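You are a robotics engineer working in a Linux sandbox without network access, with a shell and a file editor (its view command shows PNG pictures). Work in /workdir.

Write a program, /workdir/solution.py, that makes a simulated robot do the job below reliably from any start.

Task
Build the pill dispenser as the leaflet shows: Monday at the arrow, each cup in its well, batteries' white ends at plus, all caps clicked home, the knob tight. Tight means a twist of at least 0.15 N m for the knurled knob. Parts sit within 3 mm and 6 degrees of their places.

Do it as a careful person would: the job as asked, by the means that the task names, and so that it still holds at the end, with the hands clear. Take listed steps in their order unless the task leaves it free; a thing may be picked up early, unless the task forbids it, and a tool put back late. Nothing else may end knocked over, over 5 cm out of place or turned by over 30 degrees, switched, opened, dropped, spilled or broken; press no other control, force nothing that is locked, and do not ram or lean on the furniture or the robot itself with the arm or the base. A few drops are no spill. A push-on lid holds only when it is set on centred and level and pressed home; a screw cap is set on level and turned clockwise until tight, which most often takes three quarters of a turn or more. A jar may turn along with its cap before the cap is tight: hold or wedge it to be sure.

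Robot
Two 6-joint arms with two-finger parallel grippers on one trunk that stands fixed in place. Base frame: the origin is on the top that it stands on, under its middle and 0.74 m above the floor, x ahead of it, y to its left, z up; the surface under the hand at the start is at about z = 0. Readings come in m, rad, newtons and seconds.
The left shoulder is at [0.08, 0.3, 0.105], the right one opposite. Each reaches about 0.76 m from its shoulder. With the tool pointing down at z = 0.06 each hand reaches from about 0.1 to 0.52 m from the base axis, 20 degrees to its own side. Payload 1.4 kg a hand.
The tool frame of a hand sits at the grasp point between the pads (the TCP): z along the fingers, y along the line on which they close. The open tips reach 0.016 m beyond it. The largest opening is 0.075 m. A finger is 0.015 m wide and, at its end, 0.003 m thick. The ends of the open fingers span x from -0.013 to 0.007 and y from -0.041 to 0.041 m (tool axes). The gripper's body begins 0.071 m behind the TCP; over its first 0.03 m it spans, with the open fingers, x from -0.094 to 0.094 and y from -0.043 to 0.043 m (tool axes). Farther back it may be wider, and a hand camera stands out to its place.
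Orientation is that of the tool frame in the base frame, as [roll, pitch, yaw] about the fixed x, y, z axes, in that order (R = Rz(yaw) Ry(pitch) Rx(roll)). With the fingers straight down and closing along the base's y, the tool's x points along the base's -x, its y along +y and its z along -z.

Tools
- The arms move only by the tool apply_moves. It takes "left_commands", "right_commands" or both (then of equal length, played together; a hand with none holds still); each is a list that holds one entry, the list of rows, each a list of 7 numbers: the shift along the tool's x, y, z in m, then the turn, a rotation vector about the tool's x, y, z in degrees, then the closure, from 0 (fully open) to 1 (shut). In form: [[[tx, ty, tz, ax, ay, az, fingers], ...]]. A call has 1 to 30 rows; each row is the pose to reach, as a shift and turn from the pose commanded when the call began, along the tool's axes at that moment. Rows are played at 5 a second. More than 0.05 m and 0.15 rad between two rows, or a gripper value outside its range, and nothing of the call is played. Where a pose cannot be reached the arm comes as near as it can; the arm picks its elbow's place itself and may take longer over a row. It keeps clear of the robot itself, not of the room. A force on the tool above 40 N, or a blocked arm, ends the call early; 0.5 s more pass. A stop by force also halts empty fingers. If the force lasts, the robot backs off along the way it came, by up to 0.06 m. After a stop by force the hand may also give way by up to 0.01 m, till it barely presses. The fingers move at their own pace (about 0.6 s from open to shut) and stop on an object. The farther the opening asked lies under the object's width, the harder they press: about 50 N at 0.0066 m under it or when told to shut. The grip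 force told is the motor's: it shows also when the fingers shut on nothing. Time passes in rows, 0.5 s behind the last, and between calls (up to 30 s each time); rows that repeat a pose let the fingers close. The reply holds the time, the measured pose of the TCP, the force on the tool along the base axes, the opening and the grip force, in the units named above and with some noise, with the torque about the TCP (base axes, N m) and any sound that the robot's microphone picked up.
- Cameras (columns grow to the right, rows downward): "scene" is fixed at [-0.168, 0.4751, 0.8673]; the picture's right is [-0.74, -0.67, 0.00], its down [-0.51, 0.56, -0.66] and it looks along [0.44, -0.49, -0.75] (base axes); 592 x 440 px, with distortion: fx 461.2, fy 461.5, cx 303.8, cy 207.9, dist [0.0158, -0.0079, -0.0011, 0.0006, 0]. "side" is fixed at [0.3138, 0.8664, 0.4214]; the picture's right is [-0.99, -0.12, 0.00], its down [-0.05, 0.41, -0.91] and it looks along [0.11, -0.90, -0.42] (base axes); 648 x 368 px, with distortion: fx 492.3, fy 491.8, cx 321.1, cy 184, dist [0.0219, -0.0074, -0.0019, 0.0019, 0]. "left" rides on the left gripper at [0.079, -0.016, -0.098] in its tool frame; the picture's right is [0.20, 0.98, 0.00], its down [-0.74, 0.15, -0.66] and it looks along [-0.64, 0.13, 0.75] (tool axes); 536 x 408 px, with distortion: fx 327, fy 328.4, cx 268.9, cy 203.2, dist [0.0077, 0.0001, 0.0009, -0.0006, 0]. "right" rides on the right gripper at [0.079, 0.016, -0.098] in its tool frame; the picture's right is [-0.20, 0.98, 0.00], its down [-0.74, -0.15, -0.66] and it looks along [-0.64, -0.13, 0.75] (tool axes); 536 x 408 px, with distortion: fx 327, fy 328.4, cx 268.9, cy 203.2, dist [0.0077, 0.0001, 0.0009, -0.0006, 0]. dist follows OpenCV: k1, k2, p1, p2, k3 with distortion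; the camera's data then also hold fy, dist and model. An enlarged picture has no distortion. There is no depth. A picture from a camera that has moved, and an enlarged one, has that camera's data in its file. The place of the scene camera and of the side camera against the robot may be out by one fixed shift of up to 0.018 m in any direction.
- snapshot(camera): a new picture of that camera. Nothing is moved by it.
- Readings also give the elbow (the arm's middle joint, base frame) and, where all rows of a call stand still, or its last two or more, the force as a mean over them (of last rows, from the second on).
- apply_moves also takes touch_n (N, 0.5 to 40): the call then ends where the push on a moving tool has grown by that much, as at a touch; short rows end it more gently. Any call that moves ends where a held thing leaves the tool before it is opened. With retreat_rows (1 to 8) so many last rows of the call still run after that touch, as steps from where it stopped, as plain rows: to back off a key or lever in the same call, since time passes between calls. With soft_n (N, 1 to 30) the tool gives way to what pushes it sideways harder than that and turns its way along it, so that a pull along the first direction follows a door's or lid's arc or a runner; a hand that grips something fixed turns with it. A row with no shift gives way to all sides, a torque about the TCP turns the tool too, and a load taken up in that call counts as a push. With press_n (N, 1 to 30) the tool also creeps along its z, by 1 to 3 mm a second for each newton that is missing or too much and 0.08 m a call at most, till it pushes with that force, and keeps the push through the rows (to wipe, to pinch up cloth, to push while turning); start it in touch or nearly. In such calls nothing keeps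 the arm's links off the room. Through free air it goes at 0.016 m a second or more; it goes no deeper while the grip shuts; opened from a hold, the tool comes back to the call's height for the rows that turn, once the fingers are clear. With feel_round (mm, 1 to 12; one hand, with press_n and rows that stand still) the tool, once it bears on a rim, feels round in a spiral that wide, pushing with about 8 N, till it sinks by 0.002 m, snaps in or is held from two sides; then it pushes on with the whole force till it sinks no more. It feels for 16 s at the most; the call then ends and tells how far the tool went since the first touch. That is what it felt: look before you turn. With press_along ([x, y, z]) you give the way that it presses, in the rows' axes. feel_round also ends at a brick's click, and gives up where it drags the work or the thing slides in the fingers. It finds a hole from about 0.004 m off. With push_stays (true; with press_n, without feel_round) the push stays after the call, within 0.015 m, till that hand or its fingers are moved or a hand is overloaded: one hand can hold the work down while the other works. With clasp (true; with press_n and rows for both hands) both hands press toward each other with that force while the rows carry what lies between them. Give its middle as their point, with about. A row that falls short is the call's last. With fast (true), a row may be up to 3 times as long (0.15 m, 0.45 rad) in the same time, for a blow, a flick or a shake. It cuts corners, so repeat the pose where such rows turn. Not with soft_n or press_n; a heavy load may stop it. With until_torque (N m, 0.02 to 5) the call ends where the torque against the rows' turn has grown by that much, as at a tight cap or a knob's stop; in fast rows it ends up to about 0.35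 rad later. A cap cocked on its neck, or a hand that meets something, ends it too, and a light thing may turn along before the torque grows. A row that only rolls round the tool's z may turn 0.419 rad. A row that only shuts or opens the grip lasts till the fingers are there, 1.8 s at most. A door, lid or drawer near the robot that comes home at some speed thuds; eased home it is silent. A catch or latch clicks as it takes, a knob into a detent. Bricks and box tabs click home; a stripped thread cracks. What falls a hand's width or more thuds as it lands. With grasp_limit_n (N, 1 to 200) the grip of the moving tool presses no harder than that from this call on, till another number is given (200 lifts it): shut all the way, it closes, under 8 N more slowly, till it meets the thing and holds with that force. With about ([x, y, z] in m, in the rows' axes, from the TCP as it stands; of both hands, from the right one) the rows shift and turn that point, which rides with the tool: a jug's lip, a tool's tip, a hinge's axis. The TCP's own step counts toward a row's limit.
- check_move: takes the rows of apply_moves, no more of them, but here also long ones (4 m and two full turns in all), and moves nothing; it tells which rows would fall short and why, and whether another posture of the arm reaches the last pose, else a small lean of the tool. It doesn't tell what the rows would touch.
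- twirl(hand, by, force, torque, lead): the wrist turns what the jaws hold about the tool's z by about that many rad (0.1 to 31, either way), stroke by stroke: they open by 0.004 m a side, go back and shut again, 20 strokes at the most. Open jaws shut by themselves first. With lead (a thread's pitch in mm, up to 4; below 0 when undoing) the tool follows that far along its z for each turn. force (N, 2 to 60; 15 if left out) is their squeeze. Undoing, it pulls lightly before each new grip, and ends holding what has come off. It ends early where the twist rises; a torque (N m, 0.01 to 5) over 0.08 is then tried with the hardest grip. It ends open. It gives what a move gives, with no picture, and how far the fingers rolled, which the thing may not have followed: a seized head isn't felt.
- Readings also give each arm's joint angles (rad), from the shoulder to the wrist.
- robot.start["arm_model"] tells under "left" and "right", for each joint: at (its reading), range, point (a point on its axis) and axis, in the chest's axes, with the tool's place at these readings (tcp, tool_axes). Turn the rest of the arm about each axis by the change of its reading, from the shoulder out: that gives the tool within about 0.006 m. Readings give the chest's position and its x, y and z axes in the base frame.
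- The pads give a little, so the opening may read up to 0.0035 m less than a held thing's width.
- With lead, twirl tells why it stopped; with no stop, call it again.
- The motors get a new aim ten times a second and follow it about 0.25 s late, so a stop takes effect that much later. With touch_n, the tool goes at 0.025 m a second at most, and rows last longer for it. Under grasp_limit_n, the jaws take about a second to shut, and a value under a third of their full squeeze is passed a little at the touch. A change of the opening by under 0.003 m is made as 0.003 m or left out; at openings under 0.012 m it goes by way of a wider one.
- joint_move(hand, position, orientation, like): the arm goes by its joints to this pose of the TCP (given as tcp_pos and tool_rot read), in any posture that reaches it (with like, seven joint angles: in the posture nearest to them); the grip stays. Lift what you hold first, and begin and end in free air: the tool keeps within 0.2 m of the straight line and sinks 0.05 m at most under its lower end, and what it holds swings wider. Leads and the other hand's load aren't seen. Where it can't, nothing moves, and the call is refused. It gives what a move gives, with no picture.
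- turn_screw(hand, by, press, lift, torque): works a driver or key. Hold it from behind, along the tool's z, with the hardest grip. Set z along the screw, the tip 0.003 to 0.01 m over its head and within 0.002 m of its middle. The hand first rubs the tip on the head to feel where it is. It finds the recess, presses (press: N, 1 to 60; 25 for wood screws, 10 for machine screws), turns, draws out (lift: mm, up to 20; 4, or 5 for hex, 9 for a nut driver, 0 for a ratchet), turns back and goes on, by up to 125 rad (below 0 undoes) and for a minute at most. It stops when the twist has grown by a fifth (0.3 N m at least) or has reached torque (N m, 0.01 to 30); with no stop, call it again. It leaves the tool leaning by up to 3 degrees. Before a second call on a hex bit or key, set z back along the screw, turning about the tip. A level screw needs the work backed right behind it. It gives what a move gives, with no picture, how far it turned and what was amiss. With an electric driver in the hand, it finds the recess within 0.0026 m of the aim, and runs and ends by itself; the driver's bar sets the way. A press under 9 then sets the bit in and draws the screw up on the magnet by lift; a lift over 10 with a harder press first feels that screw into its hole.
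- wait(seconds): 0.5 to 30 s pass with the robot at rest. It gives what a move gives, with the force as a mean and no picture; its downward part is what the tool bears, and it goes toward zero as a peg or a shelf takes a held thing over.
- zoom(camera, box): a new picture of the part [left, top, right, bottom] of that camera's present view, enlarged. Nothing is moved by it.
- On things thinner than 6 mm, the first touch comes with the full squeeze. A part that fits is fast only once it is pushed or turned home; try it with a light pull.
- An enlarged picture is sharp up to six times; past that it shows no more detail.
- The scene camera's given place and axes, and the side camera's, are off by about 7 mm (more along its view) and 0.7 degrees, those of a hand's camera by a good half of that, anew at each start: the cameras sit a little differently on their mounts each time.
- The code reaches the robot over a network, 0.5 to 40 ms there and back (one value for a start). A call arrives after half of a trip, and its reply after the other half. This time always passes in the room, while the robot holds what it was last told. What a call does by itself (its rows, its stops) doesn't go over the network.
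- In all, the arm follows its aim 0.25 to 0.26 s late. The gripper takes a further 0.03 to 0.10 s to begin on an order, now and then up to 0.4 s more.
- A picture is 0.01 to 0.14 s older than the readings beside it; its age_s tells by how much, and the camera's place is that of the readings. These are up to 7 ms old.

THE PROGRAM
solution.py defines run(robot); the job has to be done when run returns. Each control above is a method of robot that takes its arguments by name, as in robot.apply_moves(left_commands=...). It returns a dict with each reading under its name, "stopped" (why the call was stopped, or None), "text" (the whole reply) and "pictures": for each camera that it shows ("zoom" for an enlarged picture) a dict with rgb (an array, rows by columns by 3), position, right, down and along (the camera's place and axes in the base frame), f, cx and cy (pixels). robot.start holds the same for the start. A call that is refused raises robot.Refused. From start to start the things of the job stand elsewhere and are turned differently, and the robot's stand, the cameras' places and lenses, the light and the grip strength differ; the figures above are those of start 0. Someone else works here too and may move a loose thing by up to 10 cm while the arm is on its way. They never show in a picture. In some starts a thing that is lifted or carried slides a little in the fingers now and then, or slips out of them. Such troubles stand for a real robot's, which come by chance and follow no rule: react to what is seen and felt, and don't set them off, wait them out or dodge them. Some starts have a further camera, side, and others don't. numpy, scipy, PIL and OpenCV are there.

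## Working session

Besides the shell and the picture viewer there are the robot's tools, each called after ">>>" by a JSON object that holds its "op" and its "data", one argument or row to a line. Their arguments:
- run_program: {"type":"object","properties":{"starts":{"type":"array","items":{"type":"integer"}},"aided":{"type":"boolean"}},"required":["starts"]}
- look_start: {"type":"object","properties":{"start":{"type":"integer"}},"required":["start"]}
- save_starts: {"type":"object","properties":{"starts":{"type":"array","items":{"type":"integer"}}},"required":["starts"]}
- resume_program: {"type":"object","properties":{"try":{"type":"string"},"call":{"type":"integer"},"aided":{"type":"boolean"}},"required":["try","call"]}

Start 0 reads:
t: 0.0
left_tcp_pos: [0.396, 0.296, 0.1185]
left_tool_rot: [-3.136, -0.019, -3.14]
left_force: [0.3, 0.3, -0.3]
left_torque: [0.0, 0.04, 0.01]
left_finger_gap: 0.075
left_gripper_force: 0.1
left_joint angles: [0.007, 0.442, 0.0, 1.312, 1.407, 1.566, 0.01]
left_elbow: [0.193, 0.299, 0.3442]
right_tcp_pos: [0.3979, -0.2961, 0.1207]
right_tool_rot: [3.138, -0.028, 3.14]
right_force: [-0.2, 0.8, -1.4]
right_torque: [-0.01, -0.01, 0.04]
right_finger_gap: 0.075
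right_gripper_force: 0.1
right_joint angles: [0.009, 0.457, 0.0, 1.283, 1.428, 1.567, 0.009]
right_elbow: [0.197, -0.299, 0.3421]
chest position: [-0.0001, -0.0, 0.1049]
chest axes: [[1.0, 0.0, 0.0], [0.0, 1.0, 0.0], [0.0, 0.0, 1.0]]
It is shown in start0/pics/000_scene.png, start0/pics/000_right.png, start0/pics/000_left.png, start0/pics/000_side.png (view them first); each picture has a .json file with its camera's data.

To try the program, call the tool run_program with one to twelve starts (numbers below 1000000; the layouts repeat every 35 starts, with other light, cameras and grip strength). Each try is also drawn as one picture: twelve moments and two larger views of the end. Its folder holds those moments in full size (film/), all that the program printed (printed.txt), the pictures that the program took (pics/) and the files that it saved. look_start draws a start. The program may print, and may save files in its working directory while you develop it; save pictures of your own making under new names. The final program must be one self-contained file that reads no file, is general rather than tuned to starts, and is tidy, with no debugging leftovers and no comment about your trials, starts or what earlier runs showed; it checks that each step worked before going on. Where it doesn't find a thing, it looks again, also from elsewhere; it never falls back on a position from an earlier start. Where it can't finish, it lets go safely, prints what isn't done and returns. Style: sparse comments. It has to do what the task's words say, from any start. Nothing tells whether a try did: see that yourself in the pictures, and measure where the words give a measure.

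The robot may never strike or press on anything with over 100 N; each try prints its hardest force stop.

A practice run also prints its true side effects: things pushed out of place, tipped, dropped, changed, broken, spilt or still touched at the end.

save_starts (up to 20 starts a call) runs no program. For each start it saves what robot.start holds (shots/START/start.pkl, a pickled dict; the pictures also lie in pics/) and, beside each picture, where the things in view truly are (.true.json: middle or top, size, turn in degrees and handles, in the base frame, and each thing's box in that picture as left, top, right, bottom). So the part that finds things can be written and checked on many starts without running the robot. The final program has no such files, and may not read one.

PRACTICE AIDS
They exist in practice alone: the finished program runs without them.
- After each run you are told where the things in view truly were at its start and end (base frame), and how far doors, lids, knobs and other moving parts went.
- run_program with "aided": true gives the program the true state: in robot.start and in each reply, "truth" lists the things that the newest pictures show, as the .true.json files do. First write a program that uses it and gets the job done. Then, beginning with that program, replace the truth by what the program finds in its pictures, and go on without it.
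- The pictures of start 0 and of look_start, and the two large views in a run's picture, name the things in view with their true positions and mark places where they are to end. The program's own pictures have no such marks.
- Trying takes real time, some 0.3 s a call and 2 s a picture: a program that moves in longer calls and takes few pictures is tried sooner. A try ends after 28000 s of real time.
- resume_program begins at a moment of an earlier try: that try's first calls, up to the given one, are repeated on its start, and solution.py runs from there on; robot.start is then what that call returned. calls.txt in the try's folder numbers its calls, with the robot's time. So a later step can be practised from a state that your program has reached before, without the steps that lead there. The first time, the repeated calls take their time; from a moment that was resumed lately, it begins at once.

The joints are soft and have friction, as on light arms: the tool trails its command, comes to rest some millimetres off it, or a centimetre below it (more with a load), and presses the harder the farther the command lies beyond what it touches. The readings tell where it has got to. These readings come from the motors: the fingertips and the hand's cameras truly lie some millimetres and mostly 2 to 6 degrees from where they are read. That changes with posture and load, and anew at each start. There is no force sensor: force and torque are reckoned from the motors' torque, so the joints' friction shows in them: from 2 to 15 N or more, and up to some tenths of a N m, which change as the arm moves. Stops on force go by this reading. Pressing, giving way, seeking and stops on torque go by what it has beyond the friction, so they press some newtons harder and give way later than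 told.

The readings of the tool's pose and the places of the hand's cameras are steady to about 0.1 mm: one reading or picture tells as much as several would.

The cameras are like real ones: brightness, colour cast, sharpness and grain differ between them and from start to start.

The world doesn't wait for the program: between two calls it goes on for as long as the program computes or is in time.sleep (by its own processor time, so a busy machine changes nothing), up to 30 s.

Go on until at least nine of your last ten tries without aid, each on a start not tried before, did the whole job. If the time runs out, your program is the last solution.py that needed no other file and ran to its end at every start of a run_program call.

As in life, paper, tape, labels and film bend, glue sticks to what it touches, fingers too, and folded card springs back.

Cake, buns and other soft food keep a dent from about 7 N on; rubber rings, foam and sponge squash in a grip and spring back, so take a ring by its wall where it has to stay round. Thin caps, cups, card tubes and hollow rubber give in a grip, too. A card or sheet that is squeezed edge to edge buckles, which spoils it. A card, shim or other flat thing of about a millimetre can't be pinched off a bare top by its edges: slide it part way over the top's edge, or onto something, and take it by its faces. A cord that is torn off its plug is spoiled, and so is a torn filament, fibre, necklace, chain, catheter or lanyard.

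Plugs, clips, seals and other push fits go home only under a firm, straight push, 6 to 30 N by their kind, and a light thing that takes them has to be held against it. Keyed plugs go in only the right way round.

```bash
cd /workdir; ls -laR . | head -50; nproc; free -g; python3 -V; python3 -c "import cv2, scipy, numpy; print(cv2.__version__, scipy.__version__, numpy.__version__)"
```

```text
.:
total 16
drwxr-xr-x  4 agent agent 4096 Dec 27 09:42 .
drwxr-xr-x 22 root  root  4096 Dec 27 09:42 ..
drwxr-xr-x  2 agent agent 4096 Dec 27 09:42 pics
drwxr-xr-x  3 agent agent 4096 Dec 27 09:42 start0

./pics:
total 8
drwxr-xr-x 2 agent agent 4096 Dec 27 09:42 .
drwxr-xr-x 4 agent agent 4096 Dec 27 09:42 ..

./start0:
total 12
drwxr-xr-x 3 agent agent 4096 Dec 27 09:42 .
drwxr-xr-x 4 agent agent 4096 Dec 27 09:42 ..
drwxr-xr-x 2 agent agent 4096 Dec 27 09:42 pics

./start0/pics:
total 1344
drwxr-xr-x 2 agent agent   4096 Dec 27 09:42 .
drwxr-xr-x 3 agent agent   4096 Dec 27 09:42 ..
-rw-r--r-- 1 agent agent    274 Jan  1  1970 000_left.json
-rw-r--r-- 1 agent agent 253056 Jan  1  1970 000_left.png
-rw-r--r-- 1 agent agent    277 Jan  1  1970 000_right.json
-rw-r--r-- 1 agent agent 290072 Jan  1  1970 000_right.png
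-rw-r--r-- 1 agent agent    277 Jan  1  1970 000_scene.json
-rw-r--r-- 1 agent agent 436975 Jan  1  1970 000_scene.png
-rw-r--r-- 1 agent agent    278 Jan  1  1970 000_side.json
-rw-r--r-- 1 agent agent 364919 Jan  1  1970 000_side.png
2
               total        used        free      shared  buff/cache   available
Mem:               3           0           3           0           0           3
Swap:              0           0           0
Python 3.13.15
4.12.0 1.16.1 2.3.5
```

View /workdir/start0/pics/000_scene.png

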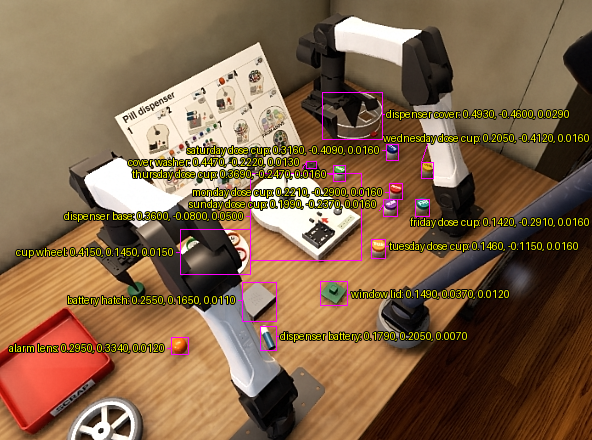

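View /workdir/start0/pics/000_right.png

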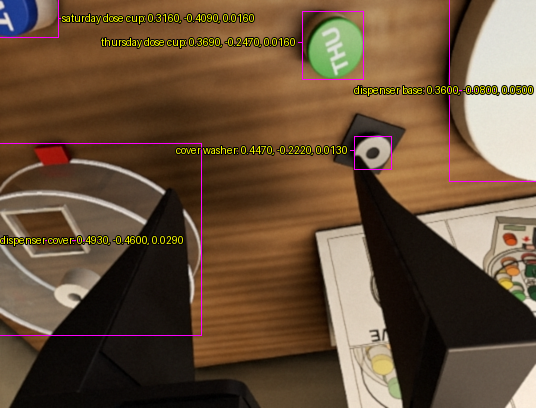

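View /workdir/start0/pics/000_left.png

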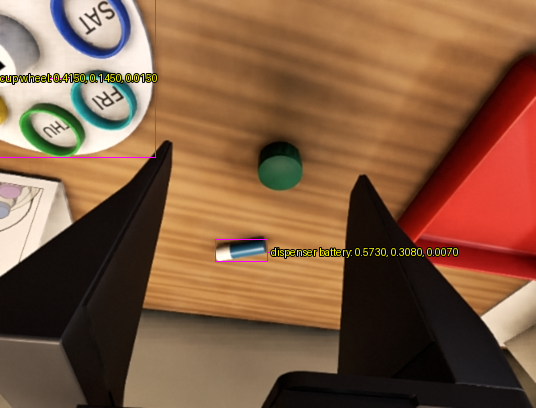

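View /workdir/start0/pics/000_side.png

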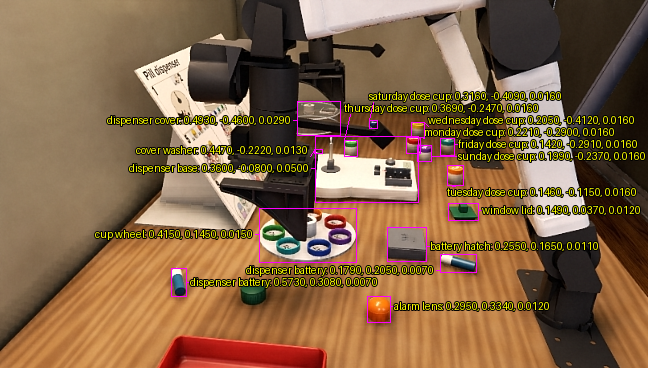

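>>> {"op": "save_starts", "data": {
  "starts": [0,1,2,3,4,5,6,7,8,9,10,11,12,13,14,15,16,17,18,19]
}}

```text
shots/0: start.pkl, pics/000_scene.true.json, pics/000_right.true.json, pics/000_left.true.json, pics/000_side.true.json
shots/1: start.pkl, pics/000_scene.true.json, pics/000_right.true.json, pics/000_left.true.json, pics/000_side.true.json
shots/2: start.pkl, pics/000_scene.true.json, pics/000_right.true.json, pics/000_left.true.json, pics/000_side.true.json
shots/3: start.pkl, pics/000_scene.true.json, pics/000_right.true.json, pics/000_left.true.json, pics/000_side.true.json
shots/4: start.pkl, pics/000_scene.true.json, pics/000_right.true.json, pics/000_left.true.json, pics/000_side.true.json
shots/5: start.pkl, pics/000_scene.true.json, pics/000_right.true.json, pics/000_left.true.json, pics/000_side.true.json
shots/6: start.pkl, pics/000_scene.true.json, pics/000_right.true.json, pics/000_left.true.json, pics/000_side.true.json
shots/7: start.pkl, pics/000_scene.true.json, pics/000_right.true.json, pics/000_left.true.json, pics/000_side.true.json
shots/8: start.pkl, pics/000_scene.true.json, pics/000_right.true.json, pics/000_left.true.json, pics/000_side.true.json
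shots/9: start.pkl, pics/000_scene.true.json, pics/000_right.true.json, pics/000_left.true.json, pics/000_side.true.json
shots/10: start.pkl, pics/000_scene.true.json, pics/000_right.true.json, pics/000_left.true.json, pics/000_side.true.json
shots/11: start.pkl, pics/000_scene.true.json, pics/000_right.true.json, pics/000_left.true.json, pics/000_side.true.json
shots/12: start.pkl, pics/000_scene.true.json, pics/000_right.true.json, pics/000_left.true.json, pics/000_side.true.json
shots/13: start.pkl, pics/000_scene.true.json, pics/000_right.true.json, pics/000_left.true.json, pics/000_side.true.json
shots/14: start.pkl, pics/000_scene.true.json, pics/000_right.true.json, pics/000_left.true.json, pics/000_side.true.json
shots/15: start.pkl, pics/000_scene.true.json, pics/000_right.true.json, pics/000_left.true.json, pics/000_side.true.json
shots/16: start.pkl, pics/000_scene.true.json, pics/000_right.true.json, pics/000_left.true.json, pics/000_side.true.json
shots/17: start.pkl, pics/000_scene.true.json, pics/000_right.true.json, pics/000_left.true.json, pics/000_side.true.json
shots/18: start.pkl, pics/000_scene.true.json, pics/000_right.true.json, pics/000_left.true.json, pics/000_side.true.json
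shots/19: start.pkl, pics/000_scene.true.json, pics/000_right.true.json, pics/000_left.true.json, pics/000_side.true.json
```

```bash
cd /workdir; cat start0/pics/*.json; ls -R shots | head -40
```

```text
{"position": [0.3192, 0.28, 0.2187], "right": [-0.2057, 0.9787, -0.0019], "down": [0.7503, 0.1589, 0.6417], "along": [0.6282, 0.1306, -0.767], "f": 327.0, "cx": 268.9, "cy": 203.2, "fy": 328.4, "dist": [0.0077, 0.0001, 0.0009, -0.0006, 0], "model": "radial", "age_s": 0.044}{"position": [0.3218, -0.2802, 0.2205], "right": [0.2038, 0.979, -0.0029], "down": [0.7559, -0.1554, 0.636], "along": [0.6223, -0.1318, -0.7716], "f": 327.0, "cx": 268.9, "cy": 203.2, "fy": 328.4, "dist": [0.0077, 0.0001, 0.0009, -0.0006, 0], "model": "radial", "age_s": 0.031}{"position": [-0.168, 0.4751, 0.8673], "right": [-0.7386, -0.6741, 0.0], "down": [-0.508, 0.5566, -0.6574], "along": [0.4431, -0.4855, -0.7536], "f": 461.2, "cx": 303.8, "cy": 207.9, "fy": 461.5, "dist": [0.0158, -0.0079, -0.0011, 0.0006, 0], "model": "radial", "age_s": 0.079}{"position": [0.3138, 0.8664, 0.4214], "right": [-0.9928, -0.1201, 0.0], "down": [-0.0499, 0.4121, -0.9098], "along": [0.1093, -0.9032, -0.4151], "f": 492.3, "cx": 321.1, "cy": 184.0, "fy": 491.8, "dist": [0.0219, -0.0074, -0.0019, 0.0019, 0], "model": "radial", "age_s": 0.059}shots:
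0
1
10
11
12
13
14
15
16
17
18
19
2
3
4
5
6
7
8
9

shots/0:
pics
start.pkl

shots/0/pics:
000_left.json
000_left.png
000_left.true.json
000_right.json
000_right.png
000_right.true.json
000_scene.json
000_scene.png
000_scene.true.json
000_side.json
000_side.png
000_side.true.json
```

```bash
cd /workdir; cat shots/0/pics/000_scene.true.json; echo; cat shots/0/pics/000_side.true.json; echo; cat shots/0/pics/000_left.true.json; echo; python3 -c "
import pickle
d=pickle.load(open('shots/0/start.pkl','rb'))
for k,v in d.items():
    if k=='pictures':
        for c,p in v.items(): print(c,{a:(b.shape if a=='rgb' else b) for a,b in p.items()})
    else: print(k,repr(v))
"
```

```text
{"time_s": 0.0, "things": [{"name": "dispenser base", "centre": [0.36, -0.08, 0.05], "size": [0.184, 0.264, 0.1], "yaw": -90.0, "tilt": 0, "foot_top_z": [0.0, 0.1], "box": [250, 173, 361, 260]}, {"name": "monday dose cup", "centre": [0.221, -0.29, 0.016], "size": [0.03, 0.03, 0.032], "yaw": 18.0, "tilt": 0, "foot_top_z": [0.0, 0.032], "box": [389, 183, 402, 199]}, {"name": "tuesday dose cup", "centre": [0.146, -0.115, 0.016], "size": [0.03, 0.03, 0.032], "yaw": -148.0, "tilt": 0, "foot_top_z": [0.0, 0.032], "box": [371, 239, 385, 258]}, {"name": "wednesday dose cup", "centre": [0.205, -0.412, 0.016], "size": [0.03, 0.03, 0.032], "yaw": 9.0, "tilt": 0, "foot_top_z": [0.0, 0.032], "box": [421, 162, 433, 178]}, {"name": "thursday dose cup", "centre": [0.369, -0.247, 0.016], "size": [0.03, 0.03, 0.032], "yaw": -166.0, "tilt": 0, "foot_top_z": [0.0, 0.032], "box": [333, 165, 345, 181]}, {"name": "friday dose cup", "centre": [0.142, -0.291, 0.016], "size": [0.03, 0.03, 0.032], "yaw": -119.0, "tilt": 0, "foot_top_z": [0.0, 0.032], "box": [415, 199, 429, 216]}, {"name": "saturday dose cup", "centre": [0.316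, -0.409, 0.016], "size": [0.03, 0.03, 0.032], "yaw": -12.0, "tilt": 0, "foot_top_z": [0.0, 0.032], "box": [386, 144, 398, 160]}, {"name": "sunday dose cup", "centre": [0.199, -0.237, 0.016], "size": [0.03, 0.03, 0.032], "yaw": -107.0, "tilt": 0, "foot_top_z": [0.0, 0.032], "box": [383, 199, 397, 216]}, {"name": "cup wheel", "centre": [0.415, 0.145, 0.015], "size": [0.16, 0.16, 0.03], "yaw": -50.0, "tilt": 0, "foot_top_z": [0.0, 0.03], "box": [180, 229, 250, 274]}, {"name": "dispenser cover", "centre": [0.493, -0.46, 0.029], "size": [0.174, 0.187, 0.058], "yaw": -97.0, "tilt": 0, "foot_top_z": [0.0, 0.058], "box": [322, 92, 382, 139]}, {"name": "cover washer", "centre": [0.447, -0.222, 0.013], "size": [0.026, 0.026, 0.002], "yaw": -119.0, "tilt": 0, "foot_top_z": [0.012, 0.014], "box": [306, 161, 316, 168]}, {"name": "dispenser battery", "centre": [0.179, 0.205, 0.007], "size": [0.05, 0.014, 0.014], "yaw": -22.0, "tilt": 0, "foot_top_z": [0.0, 0.014], "box": [260, 326, 276, 350]}, {"name": "dispenser battery", "centre": [0.573, 0.308, 0.007], "size": [0.05, 0.014, 0.014], "yaw": -62.0, "tilt": 0, "foot_top_z": [0.0, 0.014]}, {"name": "battery hatch", "centre": [0.255, 0.165, 0.011], "size": [0.064, 0.057, 0.021], "yaw": -90.0, "tilt": 0, "foot_top_z": [0.0, 0.021], "box": [242, 282, 276, 321]}, {"name": "alarm lens", "centre": [0.295, 0.334, 0.012], "size": [0.029, 0.029, 0.024], "yaw": -140.0, "tilt": 0, "foot_top_z": [0.0, 0.025], "box": [171, 337, 188, 354]}, {"name": "window lid", "centre": [0.149, 0.037, 0.012], "size": [0.042, 0.042, 0.023], "yaw": -173.0, "tilt": 0, "foot_top_z": [0.0, 0.023], "box": [320, 281, 347, 305]}]}
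{"time_s": 0.0, "things": [{"name": "dispenser base", "centre": [0.36, -0.08, 0.05], "size": [0.184, 0.264, 0.1], "yaw": -90.0, "tilt": 0, "foot_top_z": [0.0, 0.1], "box": [315, 136, 418, 202]}, {"name": "monday dose cup", "centre": [0.221, -0.29, 0.016], "size": [0.03, 0.03, 0.032], "yaw": 18.0, "tilt": 0, "foot_top_z": [0.0, 0.032], "box": [406, 137, 420, 153]}, {"name": "tuesday dose cup", "centre": [0.146, -0.115, 0.016], "size": [0.03, 0.03, 0.032], "yaw": -148.0, "tilt": 0, "foot_top_z": [0.0, 0.032], "box": [447, 165, 463, 185]}, {"name": "wednesday dose cup", "centre": [0.205, -0.412, 0.016], "size": [0.03, 0.03, 0.032], "yaw": 9.0, "tilt": 0, "foot_top_z": [0.0, 0.032], "box": [411, 122, 424, 137]}, {"name": "thursday dose cup", "centre": [0.369, -0.247, 0.016], "size": [0.03, 0.03, 0.032], "yaw": -166.0, "tilt": 0, "foot_top_z": [0.0, 0.032], "box": [344, 140, 357, 156]}, {"name": "friday dose cup", "centre": [0.142, -0.291, 0.016], "size": [0.03, 0.03, 0.032], "yaw": -119.0, "tilt": 0, "foot_top_z": [0.0, 0.032], "box": [440, 138, 454, 155]}, {"name": "saturday dose cup", "centre": [0.316, -0.409, 0.016], "size": [0.03, 0.03, 0.032], "yaw": -12.0, "tilt": 0, "foot_top_z": [0.0, 0.032], "box": [369, 120, 377, 128]}, {"name": "sunday dose cup", "centre": [0.199, -0.237, 0.016], "size": [0.03, 0.03, 0.032], "yaw": -107.0, "tilt": 0, "foot_top_z": [0.0, 0.032], "box": [417, 145, 431, 161]}, {"name": "cup wheel", "centre": [0.415, 0.145, 0.015], "size": [0.16, 0.16, 0.03], "yaw": -50.0, "tilt": 0, "foot_top_z": [0.0, 0.03], "box": [259, 208, 356, 262]}, {"name": "dispenser cover", "centre": [0.493, -0.46, 0.029], "size": [0.174, 0.187, 0.058], "yaw": -97.0, "tilt": 0, "foot_top_z": [0.0, 0.058], "box": [297, 101, 340, 135]}, {"name": "cover washer", "centre": [0.447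, -0.222, 0.013], "size": [0.026, 0.026, 0.002], "yaw": -119.0, "tilt": 0, "foot_top_z": [0.012, 0.014], "box": [314, 149, 322, 153]}, {"name": "dispenser battery", "centre": [0.179, 0.205, 0.007], "size": [0.05, 0.014, 0.014], "yaw": -22.0, "tilt": 0, "foot_top_z": [0.0, 0.014], "box": [440, 254, 476, 272]}, {"name": "dispenser battery", "centre": [0.573, 0.308, 0.007], "size": [0.05, 0.014, 0.014], "yaw": -62.0, "tilt": 0, "foot_top_z": [0.0, 0.014], "box": [171, 268, 186, 296]}, {"name": "battery hatch", "centre": [0.255, 0.165, 0.011], "size": [0.064, 0.057, 0.021], "yaw": -90.0, "tilt": 0, "foot_top_z": [0.0, 0.021], "box": [387, 227, 426, 261]}, {"name": "alarm lens", "centre": [0.295, 0.334, 0.012], "size": [0.029, 0.029, 0.024], "yaw": -140.0, "tilt": 0, "foot_top_z": [0.0, 0.025], "box": [367, 296, 390, 322]}, {"name": "window lid", "centre": [0.149, 0.037, 0.012], "size": [0.042, 0.042, 0.023], "yaw": -173.0, "tilt": 0, "foot_top_z": [0.0, 0.023], "box": [448, 203, 478, 220]}]}
{"time_s": 0.0, "things": [{"name": "dispenser base", "centre": [0.36, -0.08, 0.05], "size": [0.184, 0.264, 0.1], "yaw": -90.0, "tilt": 0, "foot_top_z": [0.0, 0.1]}, {"name": "monday dose cup", "centre": [0.221, -0.29, 0.016], "size": [0.03, 0.03, 0.032], "yaw": 18.0, "tilt": 0, "foot_top_z": [0.0, 0.032]}, {"name": "tuesday dose cup", "centre": [0.146, -0.115, 0.016], "size": [0.03, 0.03, 0.032], "yaw": -148.0, "tilt": 0, "foot_top_z": [0.0, 0.032]}, {"name": "wednesday dose cup", "centre": [0.205, -0.412, 0.016], "size": [0.03, 0.03, 0.032], "yaw": 9.0, "tilt": 0, "foot_top_z": [0.0, 0.032]}, {"name": "thursday dose cup", "centre": [0.369, -0.247, 0.016], "size": [0.03, 0.03, 0.032], "yaw": -166.0, "tilt": 0, "foot_top_z": [0.0, 0.032]}, {"name": "friday dose cup", "centre": [0.142, -0.291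, 0.016], "size": [0.03, 0.03, 0.032], "yaw": -119.0, "tilt": 0, "foot_top_z": [0.0, 0.032]}, {"name": "saturday dose cup", "centre": [0.316, -0.409, 0.016], "size": [0.03, 0.03, 0.032], "yaw": -12.0, "tilt": 0, "foot_top_z": [0.0, 0.032]}, {"name": "sunday dose cup", "centre": [0.199, -0.237, 0.016], "size": [0.03, 0.03, 0.032], "yaw": -107.0, "tilt": 0, "foot_top_z": [0.0, 0.032]}, {"name": "cup wheel", "centre": [0.415, 0.145, 0.015], "size": [0.16, 0.16, 0.03], "yaw": -50.0, "tilt": 0, "foot_top_z": [0.0, 0.03], "box": [-2, -4, 155, 157]}, {"name": "dispenser cover", "centre": [0.493, -0.46, 0.029], "size": [0.174, 0.187, 0.058], "yaw": -97.0, "tilt": 0, "foot_top_z": [0.0, 0.058]}, {"name": "cover washer", "centre": [0.447, -0.222, 0.013], "size": [0.026, 0.026, 0.002], "yaw": -119.0, "tilt": 0, "foot_top_z": [0.012, 0.014]}, {"name": "dispenser battery", "centre": [0.179, 0.205, 0.007], "size": [0.05, 0.014, 0.014], "yaw": -22.0, "tilt": 0, "foot_top_z": [0.0, 0.014]}, {"name": "dispenser battery", "centre": [0.573, 0.308, 0.007], "size": [0.05, 0.014, 0.014], "yaw": -62.0, "tilt": 0, "foot_top_z": [0.0, 0.014], "box": [215, 239, 267, 261]}, {"name": "battery hatch", "centre": [0.255, 0.165, 0.011], "size": [0.064, 0.057, 0.021], "yaw": -90.0, "tilt": 0, "foot_top_z": [0.0, 0.021]}, {"name": "alarm lens", "centre": [0.295, 0.334, 0.012], "size": [0.029, 0.029, 0.024], "yaw": -140.0, "tilt": 0, "foot_top_z": [0.0, 0.025]}, {"name": "window lid", "centre": [0.149, 0.037, 0.012], "size": [0.042, 0.042, 0.023], "yaw": -173.0, "tilt": 0, "foot_top_z": [0.0, 0.023]}]}
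stopped None
text 't: 0.0\nleft_tcp_pos: [0.396, 0.296, 0.1185]\nleft_tool_rot: [-3.136, -0.019, -3.14]\nleft_force: [0.3, 0.3, -0.3]\nleft_torque: [0.0, 0.04, 0.01]\nleft_finger_gap: 0.075\nleft_gripper_force: 0.1\nleft_joint angles: [0.007, 0.442, 0.0, 1.312, 1.407, 1.566, 0.01]\nleft_elbow: [0.193, 0.299, 0.3442]\nright_tcp_pos: [0.3979, -0.2961, 0.1207]\nright_tool_rot: [3.138, -0.028, 3.14]\nright_force: [-0.2, 0.8, -1.4]\nright_torque: [-0.01, -0.01, 0.04]\nright_finger_gap: 0.075\nright_gripper_force: 0.1\nright_joint angles: [0.009, 0.457, 0.0, 1.283, 1.428, 1.567, 0.009]\nright_elbow: [0.197, -0.299, 0.3421]\nchest position: [-0.0001, -0.0, 0.1049]\nchest axes: [[1.0, 0.0, 0.0], [0.0, 1.0, 0.0], [0.0, 0.0, 1.0]]'
t 0.0
left_tcp_pos [0.396, 0.296, 0.1185]
left_tool_rot [-3.136, -0.019, -3.14]
left_force [0.3, 0.3, -0.3]
left_torque [0.0, 0.04, 0.01]
left_finger_gap 0.075
left_gripper_force 0.1
left_joint angles [0.007, 0.442, 0.0, 1.312, 1.407, 1.566, 0.01]
left_elbow [0.193, 0.299, 0.3442]
right_tcp_pos [0.3979, -0.2961, 0.1207]
right_tool_rot [3.138, -0.028, 3.14]
right_force [-0.2, 0.8, -1.4]
right_torque [-0.01, -0.01, 0.04]
right_finger_gap 0.075
right_gripper_force 0.1
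right_joint angles [0.009, 0.457, 0.0, 1.283, 1.428, 1.567, 0.009]
right_elbow [0.197, -0.299, 0.3421]
chest position [-0.0001, -0.0, 0.1049]
chest axes [[1.0, 0.0, 0.0], [0.0, 1.0, 0.0], [0.0, 0.0, 1.0]]
scene {'position': array([-0.168 ,  0.4751,  0.8673]), 'right': array([-0.7386, -0.6741,  0.    ]), 'down': array([-0.508 ,  0.5566, -0.6574]), 'along': array([ 0.4431, -0.4855, -0.7536]), 'f': 461.2, 'cx': 303.8, 'cy': 207.9, 'fy': 461.5, 'dist': array([ 0.0158, -0.0079, -0.0011,  0.0006,  0.    ]), 'model': 'radial', 'age_s': 0.079, 'rgb': (440, 592, 3)}
right {'position': array([ 0.3218, -0.2802,  0.2205]), 'right': array([ 0.2038,  0.979 , -0.0029]), 'down': array([ 0.7559, -0.1554,  0.636 ]), 'along': array([ 0.6223, -0.1318, -0.7716]), 'f': 327.0, 'cx': 268.9, 'cy': 203.2, 'fy': 328.4, 'dist': array([ 0.0077,  0.0001,  0.0009, -0.0006,  0.    ]), 'model': 'radial', 'age_s': 0.031, 'rgb': (408, 536, 3)}
left {'position': array([0.3192, 0.28  , 0.2187]), 'right': array([-0.2057,  0.9787, -0.0019]), 'down': array([0.7503, 0.1589, 0.6417]), 'along': array([ 0.6282,  0.1306, -0.767 ]), 'f': 327.0, 'cx': 268.9, 'cy': 203.2, 'fy': 328.4, 'dist': array([ 0.0077,  0.0001,  0.0009, -0.0006,  0.    ]), 'model': 'radial', 'age_s': 0.044, 'rgb': (408, 536, 3)}
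side {'position': array([0.3138, 0.8664, 0.4214]), 'right': array([-0.9928, -0.1201,  0.    ]), 'down': array([-0.0499,  0.4121, -0.9098]), 'along': array([ 0.1093, -0.9032, -0.4151]), 'f': 492.3, 'cx': 321.1, 'cy': 184.0, 'fy': 491.8, 'dist': array([ 0.0219, -0.0074, -0.0019,  0.0019,  0.    ]), 'model': 'radial', 'age_s': 0.059, 'rgb': (368, 648, 3)}
arm_model {'left': {'at': [0.00785, 0.44192, 0.0, 1.31249, 1.40639, 1.56539, 0.00977], 'range': [[-2.58309, 3.01942], [-1.53589, 2.05949], [0.0, 0.0], [0.03491, 3.05433], [-1.53589, 1.53589], [0.03491, 3.10669], [-2.05949, 2.05949]], 'point': [[0.06, 0.3, -0.0409], [0.08, 0.2998, 0.0], [0.08, 0.2998, 0.0], [0.1929, 0.2989, 0.2387], [0.4447, 0.297, 0.2529], [0.4828, 0.2967, 0.1782], [0.4426, 0.2968, 0.1437]], 'axis': [[0.0, 0.0, -1.0], [0.0078, 1.0, 0.0], [0.0, 0.0, 0.0], [0.0078, 1.0, 0.0], [0.0078, 1.0, 0.0], [0.9998, -0.0078, -0.0192], [0.0193, 0.0053, 0.9998]], 'slides': [False, False, False, False, False, False, False], 'tcp': [0.3961, 0.296, 0.0135], 'tool_axes': [[-0.9998, -0.0021, 0.0193], [-0.0022, 1.0, -0.0052], [-0.0193, -0.0053, -0.9998]]}, 'right': {'at': [0.00838, 0.4578, 0.0, 1.28334, 1.42768, 1.56696, 0.00925], 'range': [[-2.58309, 3.01942], [-1.53589, 2.05949], [0.0, 0.0], [0.03491, 3.05433], [-1.53589, 1.53589], [0.03491, 3.10669], [-2.05949, 2.05949]], 'point': [[0.06, -0.3, -0.0409], [0.08, -0.2998, 0.0], [0.08, -0.2998, 0.0], [0.1967, -0.2988, 0.2369], [0.4483, -0.2967, 0.2545], [0.4858, -0.2964, 0.1794], [0.4453, -0.2966, 0.1452]], 'axis': [[0.0, 0.0, 1.0], [-0.0084, 1.0, 0.0], [0.0, 0.0, 0.0], [-0.0084, 1.0, 0.0], [-0.0084, 1.0, 0.0], [-0.9996, -0.0084, 0.0272], [-0.0272, 0.0036, -0.9996]], 'slides': [False, False, False, False, False, False, False], 'tcp': [0.3978, -0.2961, 0.0155], 'tool_axes': [[-0.9996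, 0.0009, 0.0272], [0.001, 1.0, 0.0036], [-0.0272, 0.0036, -0.9996]]}}
```

>>> {"op": "save_starts", "data": {
  "starts": [20,21,22,23,24,25,26,27,28,29,30,31,32,33,34]
}}

```text
shots/20: start.pkl, pics/000_scene.true.json, pics/000_right.true.json, pics/000_left.true.json, pics/000_side.true.json
shots/21: start.pkl, pics/000_scene.true.json, pics/000_right.true.json, pics/000_left.true.json, pics/000_side.true.json
shots/22: start.pkl, pics/000_scene.true.json, pics/000_right.true.json, pics/000_left.true.json, pics/000_side.true.json
shots/23: start.pkl, pics/000_scene.true.json, pics/000_right.true.json, pics/000_left.true.json, pics/000_side.true.json
shots/24: start.pkl, pics/000_scene.true.json, pics/000_right.true.json, pics/000_left.true.json, pics/000_side.true.json
shots/25: start.pkl, pics/000_scene.true.json, pics/000_right.true.json, pics/000_left.true.json, pics/000_side.true.json
shots/26: start.pkl, pics/000_scene.true.json, pics/000_right.true.json, pics/000_left.true.json, pics/000_side.true.json
shots/27: start.pkl, pics/000_scene.true.json, pics/000_right.true.json, pics/000_left.true.json, pics/000_side.true.json
shots/28: start.pkl, pics/000_scene.true.json, pics/000_right.true.json, pics/000_left.true.json, pics/000_side.true.json
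shots/29: start.pkl, pics/000_scene.true.json, pics/000_right.true.json, pics/000_left.true.json, pics/000_side.true.json
shots/30: start.pkl, pics/000_scene.true.json, pics/000_right.true.json, pics/000_left.true.json, pics/000_side.true.json
shots/31: start.pkl, pics/000_scene.true.json, pics/000_right.true.json, pics/000_left.true.json, pics/000_side.true.json
shots/32: start.pkl, pics/000_scene.true.json, pics/000_right.true.json, pics/000_left.true.json, pics/000_side.true.json
shots/33: start.pkl, pics/000_scene.true.json, pics/000_right.true.json, pics/000_left.true.json, pics/000_side.true.json
shots/34: start.pkl, pics/000_scene.true.json, pics/000_right.true.json, pics/000_left.true.json, pics/000_side.true.json
```

```bash
cd /workdir; mkdir -p v dev; cat > dev/mont.py <<'E'
import sys, cv2, numpy as np
def mont(files, out, cols=3, w=None, labels=None):
    ims=[cv2.imread(f) if isinstance(f,str) else f for f in files]
    if w: ims=[cv2.resize(i,(w,int(i.shape[0]*w/i.shape[1])),interpolation=cv2.INTER_AREA if w<i.shape[1] else cv2.INTER_CUBIC) for i in ims]
    H=max(i.shape[0] for i in ims); W=max(i.shape[1] for i in ims)
    rows=(len(ims)+cols-1)//cols
    M=np.zeros((rows*H,cols*W,3),np.uint8)
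    for k,i in enumerate(ims):
        r,c=divmod(k,cols); M[r*H:r*H+i.shape[0],c*W:c*W+i.shape[1]]=i
        t=labels[k] if labels else (files[k][-28:] if isinstance(files[k],str) else str(k))
        cv2.putText(M,t,(c*W+4,r*H+14),0,0.45,(0,0,0),3); cv2.putText(M,t,(c*W+4,r*H+14),0,0.45,(0,255,255),1)
    cv2.imwrite(out,M)
if __name__=='__main__':
    mont(sys.argv[4:],sys.argv[1],int(sys.argv[2]),int(sys.argv[3]) or None)
E
python3 dev/mont.py v/m1.png 3 0 shots/{0,1,2,3,4,5,6,7,8}/pics/000_scene.png
```

```text
(no output)
```

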